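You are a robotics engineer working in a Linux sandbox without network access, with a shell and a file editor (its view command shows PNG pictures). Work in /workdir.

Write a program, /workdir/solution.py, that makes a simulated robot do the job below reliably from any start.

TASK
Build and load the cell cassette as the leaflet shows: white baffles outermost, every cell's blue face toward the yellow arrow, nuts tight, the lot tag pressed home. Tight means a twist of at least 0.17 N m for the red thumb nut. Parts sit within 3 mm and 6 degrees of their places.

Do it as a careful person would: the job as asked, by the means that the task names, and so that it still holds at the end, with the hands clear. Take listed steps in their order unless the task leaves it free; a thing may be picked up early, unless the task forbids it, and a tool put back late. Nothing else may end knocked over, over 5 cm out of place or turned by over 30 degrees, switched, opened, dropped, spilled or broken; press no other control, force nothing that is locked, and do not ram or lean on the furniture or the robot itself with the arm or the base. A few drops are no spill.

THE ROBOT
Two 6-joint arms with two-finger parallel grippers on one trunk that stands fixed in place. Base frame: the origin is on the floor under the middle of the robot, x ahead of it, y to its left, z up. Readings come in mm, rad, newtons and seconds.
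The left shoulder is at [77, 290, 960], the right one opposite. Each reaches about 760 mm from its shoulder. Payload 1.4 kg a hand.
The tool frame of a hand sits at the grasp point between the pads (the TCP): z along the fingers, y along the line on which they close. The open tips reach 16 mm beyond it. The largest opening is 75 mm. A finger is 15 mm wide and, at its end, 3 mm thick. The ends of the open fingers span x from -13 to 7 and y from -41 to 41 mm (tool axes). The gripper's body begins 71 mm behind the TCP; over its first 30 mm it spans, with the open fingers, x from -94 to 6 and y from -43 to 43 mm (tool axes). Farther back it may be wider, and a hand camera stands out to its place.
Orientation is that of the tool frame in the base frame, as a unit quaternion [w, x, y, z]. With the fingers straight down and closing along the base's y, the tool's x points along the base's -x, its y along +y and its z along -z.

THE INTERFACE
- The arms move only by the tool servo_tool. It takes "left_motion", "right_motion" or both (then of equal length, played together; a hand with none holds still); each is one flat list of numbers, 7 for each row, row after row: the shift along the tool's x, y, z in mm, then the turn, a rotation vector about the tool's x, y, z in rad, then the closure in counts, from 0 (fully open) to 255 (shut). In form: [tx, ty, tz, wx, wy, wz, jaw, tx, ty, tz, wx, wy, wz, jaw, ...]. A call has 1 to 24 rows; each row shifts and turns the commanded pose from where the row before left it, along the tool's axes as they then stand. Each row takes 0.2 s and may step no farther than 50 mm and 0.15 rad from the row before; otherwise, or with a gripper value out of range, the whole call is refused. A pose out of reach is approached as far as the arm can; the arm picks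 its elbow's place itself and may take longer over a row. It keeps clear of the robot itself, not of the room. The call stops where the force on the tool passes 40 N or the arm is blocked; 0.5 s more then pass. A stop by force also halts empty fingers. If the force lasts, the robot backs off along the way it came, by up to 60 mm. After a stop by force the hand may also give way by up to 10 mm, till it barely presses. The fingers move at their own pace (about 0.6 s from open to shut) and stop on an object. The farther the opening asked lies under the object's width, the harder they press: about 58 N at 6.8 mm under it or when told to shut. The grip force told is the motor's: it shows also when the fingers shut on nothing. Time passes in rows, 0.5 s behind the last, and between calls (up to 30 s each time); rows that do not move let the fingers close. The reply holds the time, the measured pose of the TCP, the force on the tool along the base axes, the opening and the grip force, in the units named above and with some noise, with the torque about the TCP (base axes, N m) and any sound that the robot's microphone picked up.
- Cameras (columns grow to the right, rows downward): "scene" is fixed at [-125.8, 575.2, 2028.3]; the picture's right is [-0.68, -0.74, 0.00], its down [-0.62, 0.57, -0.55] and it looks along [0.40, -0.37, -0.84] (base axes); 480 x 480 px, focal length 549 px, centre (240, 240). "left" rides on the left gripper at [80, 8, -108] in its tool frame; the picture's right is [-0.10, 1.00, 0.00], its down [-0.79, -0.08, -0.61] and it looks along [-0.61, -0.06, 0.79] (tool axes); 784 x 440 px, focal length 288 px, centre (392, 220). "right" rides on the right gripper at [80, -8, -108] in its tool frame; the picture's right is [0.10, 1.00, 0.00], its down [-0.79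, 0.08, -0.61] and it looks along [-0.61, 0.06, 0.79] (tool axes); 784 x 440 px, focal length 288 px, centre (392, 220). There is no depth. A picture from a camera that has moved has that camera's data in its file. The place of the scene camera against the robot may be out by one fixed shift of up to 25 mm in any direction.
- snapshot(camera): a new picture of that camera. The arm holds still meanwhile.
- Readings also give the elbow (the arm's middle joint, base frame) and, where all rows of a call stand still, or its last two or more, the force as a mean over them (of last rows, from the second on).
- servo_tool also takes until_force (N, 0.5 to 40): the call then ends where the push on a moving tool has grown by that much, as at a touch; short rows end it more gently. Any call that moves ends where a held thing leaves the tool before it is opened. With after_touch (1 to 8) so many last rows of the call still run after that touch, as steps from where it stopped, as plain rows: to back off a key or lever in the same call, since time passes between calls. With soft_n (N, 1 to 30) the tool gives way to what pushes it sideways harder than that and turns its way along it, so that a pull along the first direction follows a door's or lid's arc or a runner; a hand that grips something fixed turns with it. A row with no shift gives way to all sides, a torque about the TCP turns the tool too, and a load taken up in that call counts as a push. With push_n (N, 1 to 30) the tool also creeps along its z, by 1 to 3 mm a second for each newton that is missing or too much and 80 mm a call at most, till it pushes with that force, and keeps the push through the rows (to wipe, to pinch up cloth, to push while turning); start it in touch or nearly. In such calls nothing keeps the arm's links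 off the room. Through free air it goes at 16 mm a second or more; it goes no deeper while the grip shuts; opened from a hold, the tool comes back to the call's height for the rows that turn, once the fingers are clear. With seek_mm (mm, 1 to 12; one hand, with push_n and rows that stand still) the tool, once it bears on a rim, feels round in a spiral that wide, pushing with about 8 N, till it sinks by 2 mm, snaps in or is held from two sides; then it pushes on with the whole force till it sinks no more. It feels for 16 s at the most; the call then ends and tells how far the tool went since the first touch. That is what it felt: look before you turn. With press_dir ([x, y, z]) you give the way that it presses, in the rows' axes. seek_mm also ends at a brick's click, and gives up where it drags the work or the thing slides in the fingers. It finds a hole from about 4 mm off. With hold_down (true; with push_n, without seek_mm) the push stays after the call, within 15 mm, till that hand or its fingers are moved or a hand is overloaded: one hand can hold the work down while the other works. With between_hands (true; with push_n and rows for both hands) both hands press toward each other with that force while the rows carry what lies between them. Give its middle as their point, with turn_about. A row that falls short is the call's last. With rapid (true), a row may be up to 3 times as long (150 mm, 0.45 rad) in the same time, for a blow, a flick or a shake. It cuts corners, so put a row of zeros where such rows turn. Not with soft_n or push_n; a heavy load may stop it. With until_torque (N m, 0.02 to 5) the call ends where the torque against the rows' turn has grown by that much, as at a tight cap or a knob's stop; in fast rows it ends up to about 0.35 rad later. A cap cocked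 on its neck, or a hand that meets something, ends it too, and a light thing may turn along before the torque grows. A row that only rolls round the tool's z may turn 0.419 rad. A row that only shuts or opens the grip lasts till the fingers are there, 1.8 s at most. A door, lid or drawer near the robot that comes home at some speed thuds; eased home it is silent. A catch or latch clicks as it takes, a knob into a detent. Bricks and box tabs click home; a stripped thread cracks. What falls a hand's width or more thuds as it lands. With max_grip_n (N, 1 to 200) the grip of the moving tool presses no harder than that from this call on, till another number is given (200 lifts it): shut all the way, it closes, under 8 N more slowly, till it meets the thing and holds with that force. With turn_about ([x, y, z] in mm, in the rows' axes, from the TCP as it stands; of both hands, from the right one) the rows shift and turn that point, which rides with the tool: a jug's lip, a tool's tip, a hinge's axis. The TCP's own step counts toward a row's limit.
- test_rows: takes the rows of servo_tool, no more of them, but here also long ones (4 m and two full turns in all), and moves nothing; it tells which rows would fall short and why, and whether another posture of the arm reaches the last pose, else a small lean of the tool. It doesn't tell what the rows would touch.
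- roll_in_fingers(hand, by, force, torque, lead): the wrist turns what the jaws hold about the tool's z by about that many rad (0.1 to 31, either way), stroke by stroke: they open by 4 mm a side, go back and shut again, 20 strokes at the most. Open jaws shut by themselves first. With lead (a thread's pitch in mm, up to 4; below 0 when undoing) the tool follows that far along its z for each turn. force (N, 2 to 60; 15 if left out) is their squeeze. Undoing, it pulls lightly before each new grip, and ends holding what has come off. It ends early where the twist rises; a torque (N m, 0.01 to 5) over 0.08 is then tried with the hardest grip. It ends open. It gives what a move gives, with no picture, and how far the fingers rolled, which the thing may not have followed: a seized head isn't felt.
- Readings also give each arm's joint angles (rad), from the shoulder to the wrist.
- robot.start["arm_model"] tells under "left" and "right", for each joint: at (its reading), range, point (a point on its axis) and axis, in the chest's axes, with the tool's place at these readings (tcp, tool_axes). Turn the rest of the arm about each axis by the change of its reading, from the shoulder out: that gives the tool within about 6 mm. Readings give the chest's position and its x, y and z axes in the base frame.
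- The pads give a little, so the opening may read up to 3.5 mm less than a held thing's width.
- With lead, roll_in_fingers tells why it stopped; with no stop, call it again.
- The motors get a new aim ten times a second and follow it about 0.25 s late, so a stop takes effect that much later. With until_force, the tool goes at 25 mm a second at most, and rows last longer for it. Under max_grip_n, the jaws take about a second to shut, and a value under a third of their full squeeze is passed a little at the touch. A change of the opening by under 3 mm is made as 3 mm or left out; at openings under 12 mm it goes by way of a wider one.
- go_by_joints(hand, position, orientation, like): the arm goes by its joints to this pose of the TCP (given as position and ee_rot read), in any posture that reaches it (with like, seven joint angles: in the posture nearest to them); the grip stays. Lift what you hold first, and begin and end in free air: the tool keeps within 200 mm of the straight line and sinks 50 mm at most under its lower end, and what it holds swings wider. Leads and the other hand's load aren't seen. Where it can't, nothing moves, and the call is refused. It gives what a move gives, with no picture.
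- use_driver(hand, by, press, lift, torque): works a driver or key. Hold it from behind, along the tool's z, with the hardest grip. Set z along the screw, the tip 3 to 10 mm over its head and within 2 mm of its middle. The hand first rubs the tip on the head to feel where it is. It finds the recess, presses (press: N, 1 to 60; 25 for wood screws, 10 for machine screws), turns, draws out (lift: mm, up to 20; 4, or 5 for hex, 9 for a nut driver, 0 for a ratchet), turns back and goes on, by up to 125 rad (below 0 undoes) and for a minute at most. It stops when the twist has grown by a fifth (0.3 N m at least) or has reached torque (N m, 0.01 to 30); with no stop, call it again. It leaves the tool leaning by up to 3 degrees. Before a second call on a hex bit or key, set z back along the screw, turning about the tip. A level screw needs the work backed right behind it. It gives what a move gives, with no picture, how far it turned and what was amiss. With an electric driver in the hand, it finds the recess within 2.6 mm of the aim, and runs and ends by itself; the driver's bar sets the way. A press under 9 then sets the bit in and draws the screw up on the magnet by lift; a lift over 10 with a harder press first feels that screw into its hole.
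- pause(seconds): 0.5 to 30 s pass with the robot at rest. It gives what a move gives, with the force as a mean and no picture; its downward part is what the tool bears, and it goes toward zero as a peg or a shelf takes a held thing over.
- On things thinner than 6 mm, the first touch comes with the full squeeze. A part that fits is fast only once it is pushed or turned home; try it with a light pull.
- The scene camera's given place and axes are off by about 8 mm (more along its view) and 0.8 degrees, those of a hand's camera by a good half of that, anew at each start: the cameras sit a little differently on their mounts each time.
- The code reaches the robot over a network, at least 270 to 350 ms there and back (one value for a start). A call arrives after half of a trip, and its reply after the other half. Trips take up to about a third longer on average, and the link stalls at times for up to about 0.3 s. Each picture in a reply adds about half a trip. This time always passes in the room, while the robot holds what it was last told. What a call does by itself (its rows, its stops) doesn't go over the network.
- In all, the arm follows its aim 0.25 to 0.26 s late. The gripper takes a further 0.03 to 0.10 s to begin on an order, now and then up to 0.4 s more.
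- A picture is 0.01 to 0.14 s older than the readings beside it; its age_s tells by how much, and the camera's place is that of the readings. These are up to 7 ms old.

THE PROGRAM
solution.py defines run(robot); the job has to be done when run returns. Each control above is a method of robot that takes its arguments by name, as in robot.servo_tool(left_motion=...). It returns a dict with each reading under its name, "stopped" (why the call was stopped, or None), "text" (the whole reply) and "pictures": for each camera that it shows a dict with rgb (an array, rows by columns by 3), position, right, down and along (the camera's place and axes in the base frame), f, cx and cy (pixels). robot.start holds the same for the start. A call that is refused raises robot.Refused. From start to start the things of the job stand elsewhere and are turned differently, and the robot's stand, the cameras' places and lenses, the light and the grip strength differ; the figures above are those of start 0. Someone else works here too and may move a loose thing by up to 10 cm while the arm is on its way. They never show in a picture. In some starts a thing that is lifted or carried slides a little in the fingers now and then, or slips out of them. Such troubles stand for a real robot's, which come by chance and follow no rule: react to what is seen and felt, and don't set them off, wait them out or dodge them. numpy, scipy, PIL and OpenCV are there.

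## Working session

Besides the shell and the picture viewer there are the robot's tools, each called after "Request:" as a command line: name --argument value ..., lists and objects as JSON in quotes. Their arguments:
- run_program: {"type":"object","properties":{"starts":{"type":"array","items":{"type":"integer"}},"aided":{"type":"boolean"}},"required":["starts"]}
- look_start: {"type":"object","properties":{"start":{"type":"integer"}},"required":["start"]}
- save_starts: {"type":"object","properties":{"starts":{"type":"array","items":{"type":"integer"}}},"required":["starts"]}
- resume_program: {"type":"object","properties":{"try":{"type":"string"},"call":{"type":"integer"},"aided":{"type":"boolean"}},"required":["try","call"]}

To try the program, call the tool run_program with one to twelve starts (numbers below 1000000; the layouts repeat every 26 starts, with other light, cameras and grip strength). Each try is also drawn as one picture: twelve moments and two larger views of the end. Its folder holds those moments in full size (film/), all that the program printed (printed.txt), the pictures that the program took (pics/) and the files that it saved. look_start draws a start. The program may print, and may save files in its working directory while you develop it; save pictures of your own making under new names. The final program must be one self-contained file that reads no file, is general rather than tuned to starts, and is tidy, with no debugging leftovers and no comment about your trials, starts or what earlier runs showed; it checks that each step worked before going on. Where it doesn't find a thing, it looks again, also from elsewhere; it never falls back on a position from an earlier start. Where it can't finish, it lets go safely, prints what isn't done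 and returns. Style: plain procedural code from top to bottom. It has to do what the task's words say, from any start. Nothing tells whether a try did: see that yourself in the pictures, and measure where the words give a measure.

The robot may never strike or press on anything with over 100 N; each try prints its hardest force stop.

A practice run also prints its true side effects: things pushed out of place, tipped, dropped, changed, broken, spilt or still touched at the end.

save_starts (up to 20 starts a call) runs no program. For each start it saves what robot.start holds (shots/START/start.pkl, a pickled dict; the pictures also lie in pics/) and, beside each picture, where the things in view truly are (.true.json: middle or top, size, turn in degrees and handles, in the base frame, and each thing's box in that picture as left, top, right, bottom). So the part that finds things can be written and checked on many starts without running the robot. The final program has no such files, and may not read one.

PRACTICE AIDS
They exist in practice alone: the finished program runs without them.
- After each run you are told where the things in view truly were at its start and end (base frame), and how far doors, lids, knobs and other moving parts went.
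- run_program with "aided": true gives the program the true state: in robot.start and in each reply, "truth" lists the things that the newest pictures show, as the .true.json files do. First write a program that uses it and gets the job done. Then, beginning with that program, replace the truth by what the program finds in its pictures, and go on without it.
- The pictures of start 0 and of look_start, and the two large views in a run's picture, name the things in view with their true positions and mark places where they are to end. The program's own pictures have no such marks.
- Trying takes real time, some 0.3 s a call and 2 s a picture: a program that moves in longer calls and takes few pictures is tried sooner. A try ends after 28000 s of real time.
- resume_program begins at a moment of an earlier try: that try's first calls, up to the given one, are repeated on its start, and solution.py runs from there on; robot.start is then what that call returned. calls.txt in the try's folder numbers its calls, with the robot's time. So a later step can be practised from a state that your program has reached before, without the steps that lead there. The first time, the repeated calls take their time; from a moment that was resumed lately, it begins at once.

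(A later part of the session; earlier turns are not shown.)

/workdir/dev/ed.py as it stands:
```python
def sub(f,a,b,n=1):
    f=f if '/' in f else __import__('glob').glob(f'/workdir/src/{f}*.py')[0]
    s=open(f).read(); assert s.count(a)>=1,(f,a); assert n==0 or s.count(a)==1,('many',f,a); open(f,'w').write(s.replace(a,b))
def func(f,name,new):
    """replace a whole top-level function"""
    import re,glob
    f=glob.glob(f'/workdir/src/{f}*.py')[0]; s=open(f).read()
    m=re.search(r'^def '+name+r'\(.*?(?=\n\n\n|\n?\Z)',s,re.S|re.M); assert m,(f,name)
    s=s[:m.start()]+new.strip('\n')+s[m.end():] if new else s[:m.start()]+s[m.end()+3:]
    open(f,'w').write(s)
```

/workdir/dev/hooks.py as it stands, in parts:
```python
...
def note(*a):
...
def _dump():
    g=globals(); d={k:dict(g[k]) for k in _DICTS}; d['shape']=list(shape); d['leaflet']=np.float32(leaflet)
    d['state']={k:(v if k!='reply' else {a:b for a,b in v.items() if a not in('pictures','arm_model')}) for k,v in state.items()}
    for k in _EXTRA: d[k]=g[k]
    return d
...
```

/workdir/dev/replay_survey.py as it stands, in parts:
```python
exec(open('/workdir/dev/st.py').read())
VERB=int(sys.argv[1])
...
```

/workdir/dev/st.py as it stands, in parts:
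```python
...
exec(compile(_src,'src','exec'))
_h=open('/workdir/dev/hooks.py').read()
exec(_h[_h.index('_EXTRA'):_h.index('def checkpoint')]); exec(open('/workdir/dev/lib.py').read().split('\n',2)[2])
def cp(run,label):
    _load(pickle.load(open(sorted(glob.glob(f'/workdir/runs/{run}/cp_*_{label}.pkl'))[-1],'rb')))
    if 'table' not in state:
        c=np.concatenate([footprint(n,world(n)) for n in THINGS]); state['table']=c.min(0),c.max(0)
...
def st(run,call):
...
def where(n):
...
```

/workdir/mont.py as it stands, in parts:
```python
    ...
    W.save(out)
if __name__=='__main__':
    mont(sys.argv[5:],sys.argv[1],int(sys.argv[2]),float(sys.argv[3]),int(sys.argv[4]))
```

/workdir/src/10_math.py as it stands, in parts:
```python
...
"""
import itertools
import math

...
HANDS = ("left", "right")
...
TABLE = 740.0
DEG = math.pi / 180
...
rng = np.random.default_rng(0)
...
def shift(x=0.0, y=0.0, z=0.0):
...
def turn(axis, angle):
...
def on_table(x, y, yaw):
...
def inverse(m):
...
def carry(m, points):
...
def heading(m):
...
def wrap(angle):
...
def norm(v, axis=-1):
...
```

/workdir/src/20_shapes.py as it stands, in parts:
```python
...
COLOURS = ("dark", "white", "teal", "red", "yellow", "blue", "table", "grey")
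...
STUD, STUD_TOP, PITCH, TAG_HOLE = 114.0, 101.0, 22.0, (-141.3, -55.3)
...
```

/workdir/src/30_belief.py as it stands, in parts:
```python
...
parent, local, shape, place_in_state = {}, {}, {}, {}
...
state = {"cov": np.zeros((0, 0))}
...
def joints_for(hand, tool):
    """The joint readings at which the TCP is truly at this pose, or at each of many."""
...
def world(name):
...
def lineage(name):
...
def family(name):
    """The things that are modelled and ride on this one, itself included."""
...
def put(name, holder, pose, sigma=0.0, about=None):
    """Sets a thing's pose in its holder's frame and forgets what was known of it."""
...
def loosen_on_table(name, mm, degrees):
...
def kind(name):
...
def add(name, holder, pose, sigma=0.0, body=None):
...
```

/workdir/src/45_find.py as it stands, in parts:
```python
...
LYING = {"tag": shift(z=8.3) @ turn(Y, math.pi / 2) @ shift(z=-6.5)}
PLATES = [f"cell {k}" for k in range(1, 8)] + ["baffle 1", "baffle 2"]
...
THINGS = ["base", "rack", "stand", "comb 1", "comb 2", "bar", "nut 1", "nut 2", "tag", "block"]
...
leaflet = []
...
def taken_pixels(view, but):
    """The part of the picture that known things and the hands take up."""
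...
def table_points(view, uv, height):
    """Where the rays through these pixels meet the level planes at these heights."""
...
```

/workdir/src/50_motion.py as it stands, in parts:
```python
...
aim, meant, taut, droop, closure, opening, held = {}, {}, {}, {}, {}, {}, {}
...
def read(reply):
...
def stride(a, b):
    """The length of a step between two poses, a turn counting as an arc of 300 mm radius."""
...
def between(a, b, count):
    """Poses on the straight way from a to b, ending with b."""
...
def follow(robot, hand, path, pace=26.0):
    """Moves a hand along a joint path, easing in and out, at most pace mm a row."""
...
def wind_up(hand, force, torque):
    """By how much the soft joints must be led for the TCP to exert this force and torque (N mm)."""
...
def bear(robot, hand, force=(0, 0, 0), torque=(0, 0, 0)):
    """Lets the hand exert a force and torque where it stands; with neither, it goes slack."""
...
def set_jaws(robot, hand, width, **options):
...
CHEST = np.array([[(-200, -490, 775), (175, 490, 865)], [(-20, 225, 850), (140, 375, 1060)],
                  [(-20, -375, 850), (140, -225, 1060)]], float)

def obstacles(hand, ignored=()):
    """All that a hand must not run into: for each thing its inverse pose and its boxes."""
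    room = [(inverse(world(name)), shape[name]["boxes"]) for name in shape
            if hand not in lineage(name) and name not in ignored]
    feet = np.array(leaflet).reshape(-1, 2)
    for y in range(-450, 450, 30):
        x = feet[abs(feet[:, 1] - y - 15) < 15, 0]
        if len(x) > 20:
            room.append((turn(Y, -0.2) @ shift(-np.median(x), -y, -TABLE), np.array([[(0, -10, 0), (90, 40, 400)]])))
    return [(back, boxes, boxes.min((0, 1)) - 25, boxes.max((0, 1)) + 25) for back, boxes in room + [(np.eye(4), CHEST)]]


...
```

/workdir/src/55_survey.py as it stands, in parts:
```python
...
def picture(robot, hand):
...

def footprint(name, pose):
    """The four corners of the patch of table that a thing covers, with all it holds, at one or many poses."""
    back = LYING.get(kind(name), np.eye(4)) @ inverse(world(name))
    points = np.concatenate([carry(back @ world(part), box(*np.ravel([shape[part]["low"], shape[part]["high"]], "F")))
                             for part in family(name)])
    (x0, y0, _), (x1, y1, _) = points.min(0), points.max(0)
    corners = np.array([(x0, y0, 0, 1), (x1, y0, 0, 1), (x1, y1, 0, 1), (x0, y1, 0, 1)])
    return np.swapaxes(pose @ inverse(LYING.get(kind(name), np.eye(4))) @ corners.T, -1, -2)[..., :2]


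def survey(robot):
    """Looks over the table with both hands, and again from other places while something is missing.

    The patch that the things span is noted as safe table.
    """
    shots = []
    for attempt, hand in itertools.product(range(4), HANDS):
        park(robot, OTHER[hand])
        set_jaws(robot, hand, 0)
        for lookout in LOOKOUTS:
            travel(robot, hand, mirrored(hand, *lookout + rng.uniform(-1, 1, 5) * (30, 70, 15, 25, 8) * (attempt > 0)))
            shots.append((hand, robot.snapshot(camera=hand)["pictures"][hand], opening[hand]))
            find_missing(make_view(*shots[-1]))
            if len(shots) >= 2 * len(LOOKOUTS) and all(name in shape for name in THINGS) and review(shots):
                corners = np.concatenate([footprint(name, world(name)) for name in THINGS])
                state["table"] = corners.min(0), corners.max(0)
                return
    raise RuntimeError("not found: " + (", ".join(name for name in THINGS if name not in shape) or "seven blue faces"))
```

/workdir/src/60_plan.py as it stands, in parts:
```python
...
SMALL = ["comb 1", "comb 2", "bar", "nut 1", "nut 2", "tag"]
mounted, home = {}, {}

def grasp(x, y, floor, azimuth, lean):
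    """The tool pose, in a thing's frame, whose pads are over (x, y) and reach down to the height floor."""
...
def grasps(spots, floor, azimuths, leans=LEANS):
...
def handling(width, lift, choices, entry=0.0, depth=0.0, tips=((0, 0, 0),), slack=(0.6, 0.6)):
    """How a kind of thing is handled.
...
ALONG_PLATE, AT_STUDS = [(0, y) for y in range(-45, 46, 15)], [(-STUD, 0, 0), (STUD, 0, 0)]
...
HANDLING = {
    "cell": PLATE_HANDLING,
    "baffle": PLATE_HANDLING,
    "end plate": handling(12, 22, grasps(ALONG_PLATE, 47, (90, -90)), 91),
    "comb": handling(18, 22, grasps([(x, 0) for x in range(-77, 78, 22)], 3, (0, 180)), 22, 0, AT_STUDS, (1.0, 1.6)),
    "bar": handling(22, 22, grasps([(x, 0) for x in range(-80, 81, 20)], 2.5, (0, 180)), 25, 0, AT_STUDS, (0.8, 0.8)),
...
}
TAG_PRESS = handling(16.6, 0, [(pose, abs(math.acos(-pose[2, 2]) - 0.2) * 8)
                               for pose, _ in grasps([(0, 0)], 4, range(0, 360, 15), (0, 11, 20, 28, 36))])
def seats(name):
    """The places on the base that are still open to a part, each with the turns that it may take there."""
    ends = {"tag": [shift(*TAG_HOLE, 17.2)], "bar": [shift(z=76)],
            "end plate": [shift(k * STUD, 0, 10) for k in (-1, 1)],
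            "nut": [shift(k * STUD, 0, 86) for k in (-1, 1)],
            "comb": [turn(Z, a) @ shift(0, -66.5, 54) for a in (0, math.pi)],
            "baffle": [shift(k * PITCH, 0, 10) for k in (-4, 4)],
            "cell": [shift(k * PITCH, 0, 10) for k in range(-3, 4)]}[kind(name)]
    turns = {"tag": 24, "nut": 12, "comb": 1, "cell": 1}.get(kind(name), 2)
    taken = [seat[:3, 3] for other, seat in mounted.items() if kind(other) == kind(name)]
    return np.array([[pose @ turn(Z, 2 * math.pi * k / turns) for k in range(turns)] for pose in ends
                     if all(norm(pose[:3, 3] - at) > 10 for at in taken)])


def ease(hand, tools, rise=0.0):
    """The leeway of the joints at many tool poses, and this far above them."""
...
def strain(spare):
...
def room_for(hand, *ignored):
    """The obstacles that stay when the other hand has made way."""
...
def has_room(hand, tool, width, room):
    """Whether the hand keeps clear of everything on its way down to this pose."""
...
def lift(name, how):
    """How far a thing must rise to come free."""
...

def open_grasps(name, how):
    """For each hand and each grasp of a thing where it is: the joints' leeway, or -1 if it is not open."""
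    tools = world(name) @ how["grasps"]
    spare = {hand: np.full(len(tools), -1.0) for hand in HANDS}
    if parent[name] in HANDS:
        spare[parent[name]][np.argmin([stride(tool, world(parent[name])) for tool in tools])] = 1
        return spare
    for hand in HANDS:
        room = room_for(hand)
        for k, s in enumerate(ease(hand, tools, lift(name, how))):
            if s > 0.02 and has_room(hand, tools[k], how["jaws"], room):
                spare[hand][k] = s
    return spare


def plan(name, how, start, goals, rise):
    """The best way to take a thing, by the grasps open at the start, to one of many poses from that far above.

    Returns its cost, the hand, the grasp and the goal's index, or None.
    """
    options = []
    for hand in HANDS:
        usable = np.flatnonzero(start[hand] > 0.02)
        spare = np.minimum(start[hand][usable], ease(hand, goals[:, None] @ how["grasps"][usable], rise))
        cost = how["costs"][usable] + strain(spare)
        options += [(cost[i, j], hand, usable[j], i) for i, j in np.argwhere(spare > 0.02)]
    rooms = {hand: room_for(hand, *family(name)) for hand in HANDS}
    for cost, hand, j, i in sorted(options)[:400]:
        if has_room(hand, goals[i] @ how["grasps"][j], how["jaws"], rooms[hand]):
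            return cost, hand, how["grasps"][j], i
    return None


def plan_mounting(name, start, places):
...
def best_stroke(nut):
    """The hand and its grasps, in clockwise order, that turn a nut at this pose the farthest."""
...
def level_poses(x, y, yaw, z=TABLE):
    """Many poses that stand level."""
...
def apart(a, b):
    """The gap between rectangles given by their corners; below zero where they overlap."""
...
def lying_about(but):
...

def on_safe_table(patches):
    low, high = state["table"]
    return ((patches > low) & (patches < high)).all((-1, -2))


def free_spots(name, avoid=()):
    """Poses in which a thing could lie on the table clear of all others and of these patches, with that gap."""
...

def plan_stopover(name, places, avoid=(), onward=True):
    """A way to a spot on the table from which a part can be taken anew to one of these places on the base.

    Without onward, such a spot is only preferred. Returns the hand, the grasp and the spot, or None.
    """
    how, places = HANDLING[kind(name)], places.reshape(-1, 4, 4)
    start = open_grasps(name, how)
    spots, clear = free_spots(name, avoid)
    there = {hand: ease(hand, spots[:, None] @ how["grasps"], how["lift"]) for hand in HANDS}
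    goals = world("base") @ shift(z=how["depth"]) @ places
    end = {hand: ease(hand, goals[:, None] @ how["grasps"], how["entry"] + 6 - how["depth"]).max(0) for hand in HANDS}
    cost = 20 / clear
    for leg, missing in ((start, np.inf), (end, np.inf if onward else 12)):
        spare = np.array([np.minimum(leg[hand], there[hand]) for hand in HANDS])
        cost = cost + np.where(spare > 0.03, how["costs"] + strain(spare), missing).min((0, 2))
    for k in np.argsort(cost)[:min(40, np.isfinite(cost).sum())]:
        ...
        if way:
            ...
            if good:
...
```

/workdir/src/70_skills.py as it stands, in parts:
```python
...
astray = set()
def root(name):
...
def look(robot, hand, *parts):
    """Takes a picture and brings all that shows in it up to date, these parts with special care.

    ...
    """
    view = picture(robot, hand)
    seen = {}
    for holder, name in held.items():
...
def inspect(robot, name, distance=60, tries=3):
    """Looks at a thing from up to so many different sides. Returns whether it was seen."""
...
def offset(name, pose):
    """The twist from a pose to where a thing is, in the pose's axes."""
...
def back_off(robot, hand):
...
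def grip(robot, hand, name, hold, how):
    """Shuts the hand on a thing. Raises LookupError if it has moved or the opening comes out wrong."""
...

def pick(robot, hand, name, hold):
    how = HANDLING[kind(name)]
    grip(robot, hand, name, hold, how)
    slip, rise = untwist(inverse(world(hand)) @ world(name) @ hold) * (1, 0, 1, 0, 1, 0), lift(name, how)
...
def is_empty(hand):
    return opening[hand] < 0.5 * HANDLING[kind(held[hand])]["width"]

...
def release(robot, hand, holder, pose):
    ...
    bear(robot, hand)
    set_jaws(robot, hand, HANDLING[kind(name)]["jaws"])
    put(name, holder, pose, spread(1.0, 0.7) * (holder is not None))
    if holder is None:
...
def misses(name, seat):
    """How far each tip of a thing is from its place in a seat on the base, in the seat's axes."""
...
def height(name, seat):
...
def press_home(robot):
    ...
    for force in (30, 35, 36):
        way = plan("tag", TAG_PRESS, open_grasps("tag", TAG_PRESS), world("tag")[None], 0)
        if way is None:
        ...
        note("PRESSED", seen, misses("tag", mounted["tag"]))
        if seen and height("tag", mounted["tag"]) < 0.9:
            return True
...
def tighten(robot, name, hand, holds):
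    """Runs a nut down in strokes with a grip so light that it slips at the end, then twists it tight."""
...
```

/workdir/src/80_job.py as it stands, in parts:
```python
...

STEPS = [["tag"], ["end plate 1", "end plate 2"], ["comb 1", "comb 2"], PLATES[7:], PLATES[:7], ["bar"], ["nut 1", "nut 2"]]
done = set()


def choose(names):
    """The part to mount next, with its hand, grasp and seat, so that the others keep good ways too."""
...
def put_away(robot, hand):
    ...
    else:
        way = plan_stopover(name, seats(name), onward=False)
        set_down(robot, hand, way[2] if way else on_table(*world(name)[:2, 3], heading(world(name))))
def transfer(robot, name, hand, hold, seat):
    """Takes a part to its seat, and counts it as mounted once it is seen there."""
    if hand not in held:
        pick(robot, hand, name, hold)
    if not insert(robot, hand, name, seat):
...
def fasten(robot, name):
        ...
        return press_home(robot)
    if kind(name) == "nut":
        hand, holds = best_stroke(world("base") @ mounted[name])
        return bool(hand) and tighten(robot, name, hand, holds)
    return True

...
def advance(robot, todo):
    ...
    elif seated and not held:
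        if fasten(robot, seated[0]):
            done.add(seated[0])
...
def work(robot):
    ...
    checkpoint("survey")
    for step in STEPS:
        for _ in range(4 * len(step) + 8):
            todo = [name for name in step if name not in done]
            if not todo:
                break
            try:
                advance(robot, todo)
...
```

```bash
cd /workdir && cat > src/75_arrange.py <<'EOF'


# ---------------------------------------------------------------- making room and bringing things into reach

HANDLES = {
    "base": handling(10, 22, grasps(itertools.product((-77, -33, -11, 11, 33, 77), (-40, 40)), 12, (0, 180))),
    "rack": handling(10, 22, grasps(itertools.product((-77, -33, 11, 55), (-45.5, 45.5)), 13, (0, 180))
                     + grasps(itertools.product((-103, -101.5), (-45.5, 45.5)), 11, (0,), (45, 48, 51))),
    "end plate": handling(12, 22, grasps(ALONG_PLATE, 50, (90, -90))),
}


def stop_over(robot, name, avoid=(), onward=True):
    """Moves a small part to a better spot on the table, if there is a way. Returns whether there was."""
    for how in [HANDLING[kind(name)]] + MAKESHIFT.get(kind(name), []):
        way = plan_stopover(name, how, avoid, onward)
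        if way:
            note("STOPOVER", name, way[0], way[2][:2, 3])
            pick(robot, way[0], name, way[1], how)
            set_down(robot, way[0], way[2])
            return True
    return False


def prospect(name, poses):
    """For many poses of the base or the rack: how scarce the grasps would be for all the work that is left."""
    def placed(part):
        return (poses @ inverse(world(name)) if root(part) == name else np.eye(4)[None]) @ world(part)

    total = np.zeros(len(poses))
    for step in STEPS:
        parts = [part for part in step if part not in done]
        if parts:
            how, places = HANDLING[kind(parts[0])], seats(parts[0])
            places = places[:, :1] if kind(parts[0]) == "nut" else places
            goals = placed("base")[:, None, None, None] @ places[:, :, None] @ how["grasps"]
            weights, share = np.exp(-how["costs"] / 2) / np.exp(-how["costs"] / 2).sum(), 0.002
            for hand in HANDS:
                ends = (ease(hand, goals, how["entry"] + 6) > 0.05).any(2)
                starts = [ease(hand, placed(part)[:, None] @ how["grasps"], how["lift"]) > 0.05 for part in parts]
                starts = np.stack(np.broadcast_arrays(*starts), 1) | (parts[0] in SMALL)
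                share = share + (starts * weights) @ np.swapaxes(ends, 1, 2)
            total = total - np.log(share).mean((1, 2)) - np.log(share.max(2).min(1))
    return total


def courses(name, count, middle, scatter):
    """Random straight ways of a thing to places round the pose middle that only small parts obstruct.

    Returns the poses along each way and, for each small part, which ways it obstructs.
    """
    now = np.r_[world(name)[:2, 3], heading(world(name))]
    steps = np.r_[middle[:2, 3] - now[:2], wrap(heading(middle) - now[2])] \
        + rng.normal(size=(20 * count, 3)) * scatter * rng.uniform(0.2, 1, (20 * count, 1))
    ways = level_poses(*np.moveaxis(now + steps[:, None] * np.linspace(0, 1, 7)[:, None], -1, 0))
    patches, blocked = footprint(name, ways), {}
    free = on_safe_table(patches[:, -1], 10)
    for other in lying_about(name):
        gaps = apart(patches, footprint(other, world(other)))
        hit = gaps.min(1) < min(12, gaps[0, 0] - 0.5)
        if other in SMALL:
            blocked[other] = hit | (gaps[:, -1] < min(26, gaps[0, 0] - 0.5))
        else:
            free &= ~hit
    keep = np.flatnonzero(free)[:count]
    return ways[keep], {other: hit[keep] for other, hit in blocked.items()}


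def handled_courses(name, ways, blocked, costs):
    """The ways, cheapest first, for which a hand has a handle: cost, way, parts to set aside, handle, hand, grasp."""
    handles = [name] + [part for part in mounted if kind(part) == "end plate" and name == "base"]
    starts = {part: open_grasps(part, HANDLES[kind(part)]) for part in handles}
    costs = costs + sum(blocked.values())
    for k in np.argsort(costs)[:60]:
        blockers = [other for other in blocked if blocked[other][k]]
        options = [(*way[:3], part) for part in handles for way in [plan(
            part, HANDLES[kind(part)], starts[part], ways[k, -1:] @ inverse(world(name)) @ world(part), 22, name)] if way]
        if options and all(graspable(other) for other in blockers):
            _, hand, hold, part = min(options, key=lambda option: option[0])
            yield costs[k], ways[k], blockers, part, hand, hold


def workable(todo):
    """Whether one of these parts can be mounted or fastened as things stand, if need be by way of a stopover."""
    if todo[0] in mounted:
        return bool(plan_press() if todo[0] == "tag" else best_stroke(world(todo[0]))[0])
    return bool(choose(todo)) or any(name in SMALL and plan_stopover(name, HANDLING[kind(name)]) for name in todo)


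def plan_drag(todo):
    """The shift of the base or the rack that helps the work most, if possible one that frees these parts."""
    best = -0.3, None
    for name in ["base"] + ["rack"] * (parent[todo[0]] == "rack"):
        pose = world(name)
        ways, blocked = courses(name, 250, shift(-30) @ pose, (60, 70, 0.9 if name == "base" else 0.35))
        if len(ways):
            far = np.array([stride(pose, goal) for goal in ways[:, -1]])
            costs = prospect(name, ways[:, -1]) - prospect(name, pose[None]) + far / (150 if name == "base" else 40)
            for course in itertools.islice(handled_courses(name, ways, blocked, costs), 8):
                with supposing(name, course[1][-1], course[2]):
                    frees = workable(todo)
                note("course", name, course[0], course[1][-1, :2, 3], heading(course[1][-1]) / DEG, course[2:5], frees)
                if course[0] - 6 * frees < best[0]:
                    best = course[0] - 6 * frees, course[1:]
                if frees:
                    break
    return best[1]


def drag(robot, way, blockers, handle, hand, hold):
    """Slides the base or the rack along a way, leading the soft joints by the force and torque that it takes."""
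    name, how = root(handle), HANDLES[kind(handle)]
    for other in blockers:
        if not stop_over(robot, other, list(footprint(name, way, 14)), False):
            raise LookupError("no place for " + other)
    grip(robot, hand, handle, hold, how)
    rider, pull, limit = inverse(world(name)) @ world(hand), np.zeros(3), np.array([15, 15, 1200])
    steps = between(world(name), way[-1], int(stride(world(name), way[-1]) / 10) + 1)
    for k, pose in enumerate(steps + steps[-1:] * 5):
        tool = pose @ rider
        follow(robot, hand, [joints_for(hand, tool) + wind_up(hand, (*pull[:2], 0), (0, 0, pull[2]))], 12)
        miss = np.r_[(tool - world(hand))[:2, 3], heading(tool @ inverse(world(hand)))]
        note("drag", name, miss * (1, 1, 57), pull, offset(hand, tool)[2:5] * (1, 57, 57))
        if norm(miss[:2]) > 45 or (k >= len(steps) - 1 and norm(miss * (1, 1, 150)) < 4):
            break
        pull = (pull + miss * (0.18, 0.18, 4000)).clip(-limit, limit)
    bear(robot, hand)
    pose = world(hand) @ inverse(rider)
    put(name, None, on_table(*pose[:2, 3], heading(pose)))
    loosen_on_table(name, 5, 3)
    set_jaws(robot, hand, how["jaws"])
    back_off(robot, hand)
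    if not (look(robot, hand, name)[name] or inspect(robot, name)):
        astray.add(name)
    note("DRAGGED", name, offset(name, way[-1]) * (1, 1, 1, 57, 57, 57), offset(name, pose) * (1, 1, 1, 57, 57, 57))


def return_rack(robot):
    """Slides the rack back to where it stood, if it had to be moved far."""
    for _ in range(3):
        miss = offset("rack", state["rack"])
        if norm(miss[:2]) < 28 and abs(miss[5]) < 15 * DEG:
            return
        ways, blocked = courses("rack", 200, state["rack"], (15, 15, 0.15))
        costs = np.array([stride(goal, state["rack"]) / 20 for goal in ways[:, -1]])
        for course in itertools.islice(handled_courses("rack", ways, blocked, costs), 1):
            drag(robot, *course[1:])


def fetch_early(robot):
    """Moves small parts that the finished cassette would cut off to where they can be taken later."""
    for name in SMALL:
        if parent[name] is None and not graspable(name, built=True):
            stop_over(robot, name, onward=False)


def make_way(robot, todo):
    """Does one thing toward making a part of this step workable."""
    loose = [name for name in todo if parent[name] is None]
    if any(stop_over(robot, name) for name in loose):
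        return
    for name, other in itertools.product(loose, SMALL):
        if parent[other] is None and other != name and not graspable(name):
            with supposing(name, world(name), [other]):
                frees = graspable(name)
            if frees and stop_over(robot, other, [footprint(name, world(name), 40)], False):
                return
    course = plan_drag(todo)
    if course is None:
        raise RuntimeError("no way to mount " + todo[0])
    drag(robot, *course)
EOF
python - <<'EOF'
exec(open('/workdir/dev/ed.py').read())
sub('10','import itertools\n','import contextlib\nimport itertools\n')
sub('55','def footprint(name, pose):','def footprint(name, pose, margin=0.0):')
sub('55','= points.min(0), points.max(0)','= points.min(0) - margin, points.max(0) + margin')
sub('55','''                state["table"] = corners.min(0), corners.max(0)
''','''                state["table"], state["rack"] = (corners.min(0), corners.max(0)), world("rack")
''')
sub('dev/st.py',"    if 'table' not in state:","    state.setdefault('rack',world('rack'))\n    if 'table' not in state:")
func('60','on_safe_table','''
def on_safe_table(patches, margin=0.0):
    low, high = state["table"]
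    return ((patches > low - margin) & (patches < high + margin)).all((-1, -2))
''')
sub('60','mounted, home = {}, {}','''STEPS = [["tag"], ["end plate 1", "end plate 2"], ["comb 1", "comb 2"], PLATES[7:], PLATES[:7], ["bar"], ["nut 1", "nut 2"]]
CASSETTE = np.array([[(-124, -84, 0), (124, 84, 77)], [(-128, -13, 0), (128, 13, 101)]], float)
mounted, home, done = {}, {}, set()''')
sub('60','''    taken = [seat[:3, 3] for other, seat in mounted.items() if kind(other) == kind(name)]''','''    taken = [mounted[other][:3, 3] for other in done if kind(other) == kind(name)]''')
sub('60','''TAG_PRESS =''','''MAKESHIFT = {"tag": [handling(24.5, 22, [(inverse(LYING["tag"]) @ pose, cost)
                                         for pose, cost in grasps([(-5.7, 0)], 2, (90, -90))])]}
TAG_PRESS =''')
func('60','open_grasps','''
def open_grasps(name, how, built=False):
    """For each hand and each grasp of a thing where it is: the joints' leeway, or -1 if it is not open.

    With built, the hand must also keep clear of the finished cassette.
    """
    tools = world(name) @ how["grasps"]
    spare = {hand: np.full(len(tools), -1.0) for hand in HANDS}
    if parent[name] in HANDS:
        off = np.array([stride(tool, world(parent[name])) for tool in tools])
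        spare[parent[name]][off <= min(off.min(), 80)] = 1
        return spare
    for hand in HANDS:
        room = room_for(hand) + [obstacle(world("base"), CASSETTE)] * built
        for k, s in enumerate(ease(hand, tools, lift(name, how))):
            if s > 0.02 and has_room(hand, tools[k], how["jaws"], room):
                spare[hand][k] = s
    return spare


def graspable(name, built=False):
    return any((spare > 0).any() for how in [HANDLING[kind(name)]] + MAKESHIFT.get(kind(name), [])
               for spare in open_grasps(name, how, built).values())


@contextlib.contextmanager
def supposing(name, pose, gone=()):
    """For planning: lets a thing lie at this pose on the table for a while, and others be out of the way."""
    before = dict(parent), dict(local)
    parent[name], local[name] = None, pose
    local.update({other: shift(5000) for other in gone})
    try:
        yield
    finally:
        parent.update(before[0])
        local.update(before[1])
''')
sub('60','def plan(name, how, start, goals, rise):','def plan(name, how, start, goals, rise, along=None):')
sub('60','''    Returns its cost, the hand, the grasp and the goal's index, or None.''','''    Another thing may move along with it. Returns the cost, the hand, the grasp and the goal's index, or None.''')
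sub('60','room_for(hand, *family(name))','room_for(hand, *family(along or name))')
func('60','plan_stopover','''
def plan_stopover(name, how, avoid=(), onward=True):
    """A way to a spot on the table, clear of these patches, from which a part can be taken anew to its seat.

    Without onward, it need only be graspable there. Returns the hand, the grasp and the spot, or None.
    """
    usual, places = HANDLING[kind(name)], seats(name).reshape(-1, 4, 4)
    start = open_grasps(name, how)
    spots, clear = free_spots(name, avoid)
    goals = world("base") @ shift(z=usual["depth"]) @ places[:, None] @ usual["grasps"]
    end = {hand: ease(hand, goals, usual["entry"] + 6 - usual["depth"]).max(0) for hand in HANDS}
    cost = 20 / clear
    for leg, grip_by, missing in ((start, how, np.inf), (end, usual, np.inf if onward else 12)):
        spare = np.array([np.minimum(leg[hand], ease(hand, spots[:, None] @ grip_by["grasps"], 22)) for hand in HANDS])
        cost = cost + np.where(spare > 0.03, grip_by["costs"] + strain(spare), missing).min((0, 2))
    for k in np.argsort(cost)[:min(30, np.isfinite(cost).sum())]:
        way = plan(name, how, start, spots[[k]], 22)
        if way:
            with supposing(name, spots[k]):
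                again = open_grasps(name, usual, name != "tag")
                if plan_mounting(name, again, places) if onward else max(map(max, again.values())) > 0:
                    return way[1], way[2], spots[k]
    return None


def plan_press():
    return plan("tag", TAG_PRESS, open_grasps("tag", TAG_PRESS), world("tag")[None], 0)


def choose(names):
    """The part to mount next, with its hand, grasp and seat, so that the others keep good ways too."""
    places, ways = seats(names[0]), []
    for name in names:
        start = open_grasps(name, HANDLING[kind(name)])
        ways.append([plan_mounting(name, start, turns) for turns in places])
    cost = np.array([[way[0] if way else 1000 for way in row] for row in ways])
    i, j = min(zip(*linear_sum_assignment(cost)), key=lambda pair: cost[pair])
    return ways[i][j] and (names[i], *ways[i][j][1:3], places[j][ways[i][j][3]])
''')
func('50','obstacles','''
def obstacle(pose, boxes):
    return inverse(pose), boxes, boxes.min((0, 1)) - 25, boxes.max((0, 1)) + 25


def obstacles(hand, ignored=()):
    """All that a hand must not run into: the things, the robot's chest and the leaflet."""
    room = [obstacle(world(name), shape[name]["boxes"]) for name in shape
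            if hand not in lineage(name) and name not in ignored]
    feet = np.array(leaflet).reshape(-1, 2)
    for y in range(-450, 450, 30):
        x = feet[abs(feet[:, 1] - y - 15) < 15, 0]
        if len(x) > 20:
            room.append(obstacle(shift(np.median(x), y, TABLE) @ turn(Y, 0.2), np.array([[(0, -10, 0), (90, 40, 400)]])))
    return room + [obstacle(np.eye(4), CHEST)]
''')
sub('70','''def pick(robot, hand, name, hold):
    how = HANDLING[kind(name)]
''','''def pick(robot, hand, name, hold, how):
''')
sub('70','opening[hand] < 0.5 * HANDLING[kind(held[hand])]["width"]','opening[hand] < 1.2')
sub('70','set_jaws(robot, hand, HANDLING[kind(name)]["jaws"])\n    put(name, holder','set_jaws(robot, hand, opening[hand] + 15)\n    put(name, holder')
sub('70','''plan("tag", TAG_PRESS, open_grasps("tag", TAG_PRESS), world("tag")[None], 0)''','plan_press()')
sub('70','''    view = picture(robot, hand)
    seen = {}''','''    view = state["view"] = picture(robot, hand)
    seen = {}''')
sub('dev/hooks.py',"for k,v in state.items()}","for k,v in state.items() if k!='view'}")
func('70','in_seat','''
def stray_yellow():
    """How many yellow pixels round the tag's hole in the last picture the standing tag does not explain."""
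    view = state["view"]
    yellow = (view["maps"][8 + COLOURS.index("yellow")] == 0) & ~taken_pixels(view, set(shape) - {"tag"})
    spots = carry(inverse(world("base")), table_points(view, np.argwhere(yellow)[:, ::-1], TABLE + 16))
    note("stray", (norm(spots[:, :2] - TAG_HOLE) < 35).sum())
    return (norm(spots[:, :2] - TAG_HOLE) < 35).sum()


def in_seat(name, seat):
    miss, upright = misses(name, seat), (inverse(seat) @ local[name])[2, 2] > math.cos(5 * DEG)
    note("IN SEAT", name, miss.ravel(), upright)
    highest = HANDLING[kind(name)]["depth"] + 2.5
    return upright and abs(miss[:, :2]).max() < 2.3 and -2.5 < height(name, seat) < highest \\
        and (name != "tag" or stray_yellow() < 20)
''')
sub('70','if seen and height("tag", mounted["tag"]) < 0.9:','if seen and height("tag", mounted["tag"]) < 0.9 and in_seat("tag", mounted["tag"]):')
func('80','choose','')
sub('80','''STEPS = [["tag"], ["end plate 1", "end plate 2"], ["comb 1", "comb 2"], PLATES[7:], PLATES[:7], ["bar"], ["nut 1", "nut 2"]]
done = set()


''','')
sub('80','plan_stopover(name, seats(name), onward=False)','plan_stopover(name, HANDLING[kind(name)], onward=False)')
sub('80','''        pick(robot, hand, name, hold)''','''        pick(robot, hand, name, hold, HANDLING[kind(name)])''')
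sub('80','''    if hand not in held:
        pick''','''    note("TRANSFER", name, hand, seat[:3, 3], (world(name) @ hold)[:3, 2])
    if hand not in held:
        pick''')
sub('80','''        if fasten(robot, seated[0]):''','''        if kind(seated[0]) in ("tag", "nut") and not workable(seated):
            make_way(robot, seated)
        elif fasten(robot, seated[0]):''')
sub('80','''    if kind(name) == "nut":
        hand, holds = best_stroke(world("base") @ mounted[name])
        return bool(hand) and tighten(robot, name, hand, holds)
    return True''','''    return kind(name) != "nut" or tighten(robot, name, *best_stroke(world(name)))''')
sub('80','''    for step in STEPS:
        for _ in''','''    for step in STEPS:
        if step == STEPS[1]:
            fetch_early(robot)
        if step == ["bar"]:
            return_rack(robot)
        for _ in''')
sub('80','4 * len(step) + 8','3 * len(step) + 5')
EOF
cat > dev/plansim.py <<'EOF'
"""plansim.py run ... : runs the job logic with ideal skills from a survey checkpoint"""
exec(open('/workdir/dev/st.py').read())
out=[]
def wake(r): pass
def survey(r): pass
def examine(r,n): pass
def park(r,h): pass
def recover(r): pass
def pick(r,hand,name,hold,how): put(name,hand,inverse(hold)); held[hand]=name; out.append(f'aside {name} {where0[name]}' )
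def set_down(r,hand,spot): n=held.pop(hand); put(n,None,spot); out[-1]+=f'->{where(n)}'
def transfer(r,name,hand,hold,seat): put(name,'base',seat); mounted[name]=seat
def fasten(r,n): return True
def drag(robot,way,blockers,handle,hand,hold):
    name=root(handle)
    for other in blockers:
        if not stop_over(robot, other, list(footprint(name, way, 14)), False): out.append('NOPLACE '+other); raise LookupError("no place for " + other)
    a=where(name); put(name,None,way[-1]); out.append(f'DRAG {name} {a}->{where(name)} by {handle} {hand} [{len(done)}]')
def rake(robot,name,hand,*a):
    out.append(f'RAKE {name}'); raise RuntimeError('rake')
if __name__=='__main__':
  VERB=int(os.environ.get('V',0))
  for r in sys.argv[1:]:
    cp(r,'survey'); out.clear(); t=time.time(); where0={n:where(n) for n in THINGS}
    try: work(None); res='OK'
    except RuntimeError as e: res='FAIL '+str(e)
    print(r,res,round(time.time()-t),'s:',' | '.join(out),flush=True)
EOF
export OMP_NUM_THREADS=1 OPENBLAS_NUM_THREADS=1; (python dev/plansim.py 015_start{0,4,5,6,7,8} > /tmp/a.txt 2>&1 &  python dev/plansim.py 015_start{9,10,11,12,13,14} > /tmp/b.txt 2>&1; wait); cat /tmp/a.txt /tmp/b.txt
```

```text
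015_start0 OK 28 s: aside tag (576, 265, -104)->(344, 88, 83) | DRAG rack (521, -236, 1)->(487, -222, -5) by rack right [6] | DRAG rack (487, -222, -5)->(521, -236, 1) by rack right [14]
015_start4 OK 28 s: aside tag (537, 541, -116)->(336, -79, -69) | aside nut 2 (681, 73, -17)->(359, -91, -29) | aside comb 2 (578, 364, 2)->(336, 428, 91) | aside bar (364, 135, 89)->(449, 350, -179) | aside nut 2 (681, 73, -17)->(373, 510, 115) | DRAG base (491, 113, -94)->(418, 79, -85) by end plate 1 left [6]
015_start5 OK 29 s: aside nut 1 (623, -37, -35)->(333, 159, -35) | aside bar (324, -27, -89)->(455, 432, -2) | DRAG base (486, -21, -80)->(439, -17, -113) by end plate 1 left [2] | aside comb 2 (646, 474, 171)->(387, 167, 69)
015_start6 OK 20 s: 
015_start7 OK 21 s: aside tag (287, 371, -34)->(327, -62, 36)
015_start8 FAIL no way to mount comb 2 47 s: aside bar (336, 75, 84)->(447, 312, -176) | aside nut 1 (337, -115, 130)->(407, 453, 109) | DRAG base (488, 30, 89)->(400, 4, 89) by base left [0] | aside tag (326, 178, -92)->(329, 463, 96) | DRAG base (400, 4, 89)->(390, -6, 91) by end plate 2 left [4]
015_start9 OK 31 s: aside tag (363, 277, 68)->(473, 353, 89) | aside nut 1 (615, -4, 131)->(479, 413, 110) | aside comb 1 (622, 275, 0)->(537, 333, 102) | DRAG rack (523, -260, 16)->(504, -259, -15) by rack right [5] | DRAG rack (504, -259, -15)->(522, -262, 16) by rack right [14]
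Trying again: no place for bar
Trying again: no place for bar
Trying again: no place for bar
Trying again: no place for bar
Trying again: no place for bar
Trying again: no place for bar
015_start10 FAIL too many attempts 73 s: NOPLACE bar | NOPLACE bar | NOPLACE bar | NOPLACE bar | NOPLACE bar | NOPLACE bar | aside bar (363, -44, -82)->(347, 242, -90) | DRAG base (559, 67, 83)->(467, 54, 72) by base left [0]
015_start11 FAIL no way to mount nut 1 69 s: aside tag (621, 403, -81)->(404, 377, -77) | aside comb 1 (493, 125, -2)->(467, 382, 9) | aside bar (342, -45, -97)->(489, 156, 2) | DRAG base (534, -78, -76)->(447, -75, -120) by end plate 1 left [2] | aside nut 2 (374, -244, -119)->(347, 50, 55) | DRAG rack (509, -363, -11)->(456, -352, -16) by rack right [5] | DRAG rack (456, -352, -16)->(509, -363, -10) by rack right [14] | DRAG base (447, -75, -120)->(397, -120, -88) by end plate 2 right [16]
015_start12 OK 40 s: aside tag (294, 340, 23)->(304, 510, 88) | aside comb 1 (460, 300, 0)->(392, 275, 76) | aside nut 2 (361, -200, -164)->(292, -139, 90) | DRAG rack (509, -155, 2)->(481, -151, 12) by rack left [6] | DRAG rack (481, -151, 12)->(508, -153, 2) by rack right [14]
015_start13 FAIL no way to mount comb 2 42 s: aside tag (489, 598, 13)->(319, -69, 121) | aside nut 1 (294, 102, 157)->(349, 531, -176) | DRAG base (451, 109, -89)->(390, 123, -104) by end plate 1 left [4] | DRAG base (390, 123, -104)->(370, 78, -101) by end plate 1 left [4]
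015_start14 FAIL no way to mount tag 39 s: aside comb 2 (487, 129, 15)->(573, 332, 6) | aside nut 1 (466, -181, -121)->(385, -418, -69) | aside bar (408, -70, -92)->(499, -273, -163) | DRAG base (609, -40, 2)->(488, 15, 88) by base right [0] | DRAG base (488, 15, 88)->(455, 36, 86) by base left [0]
```

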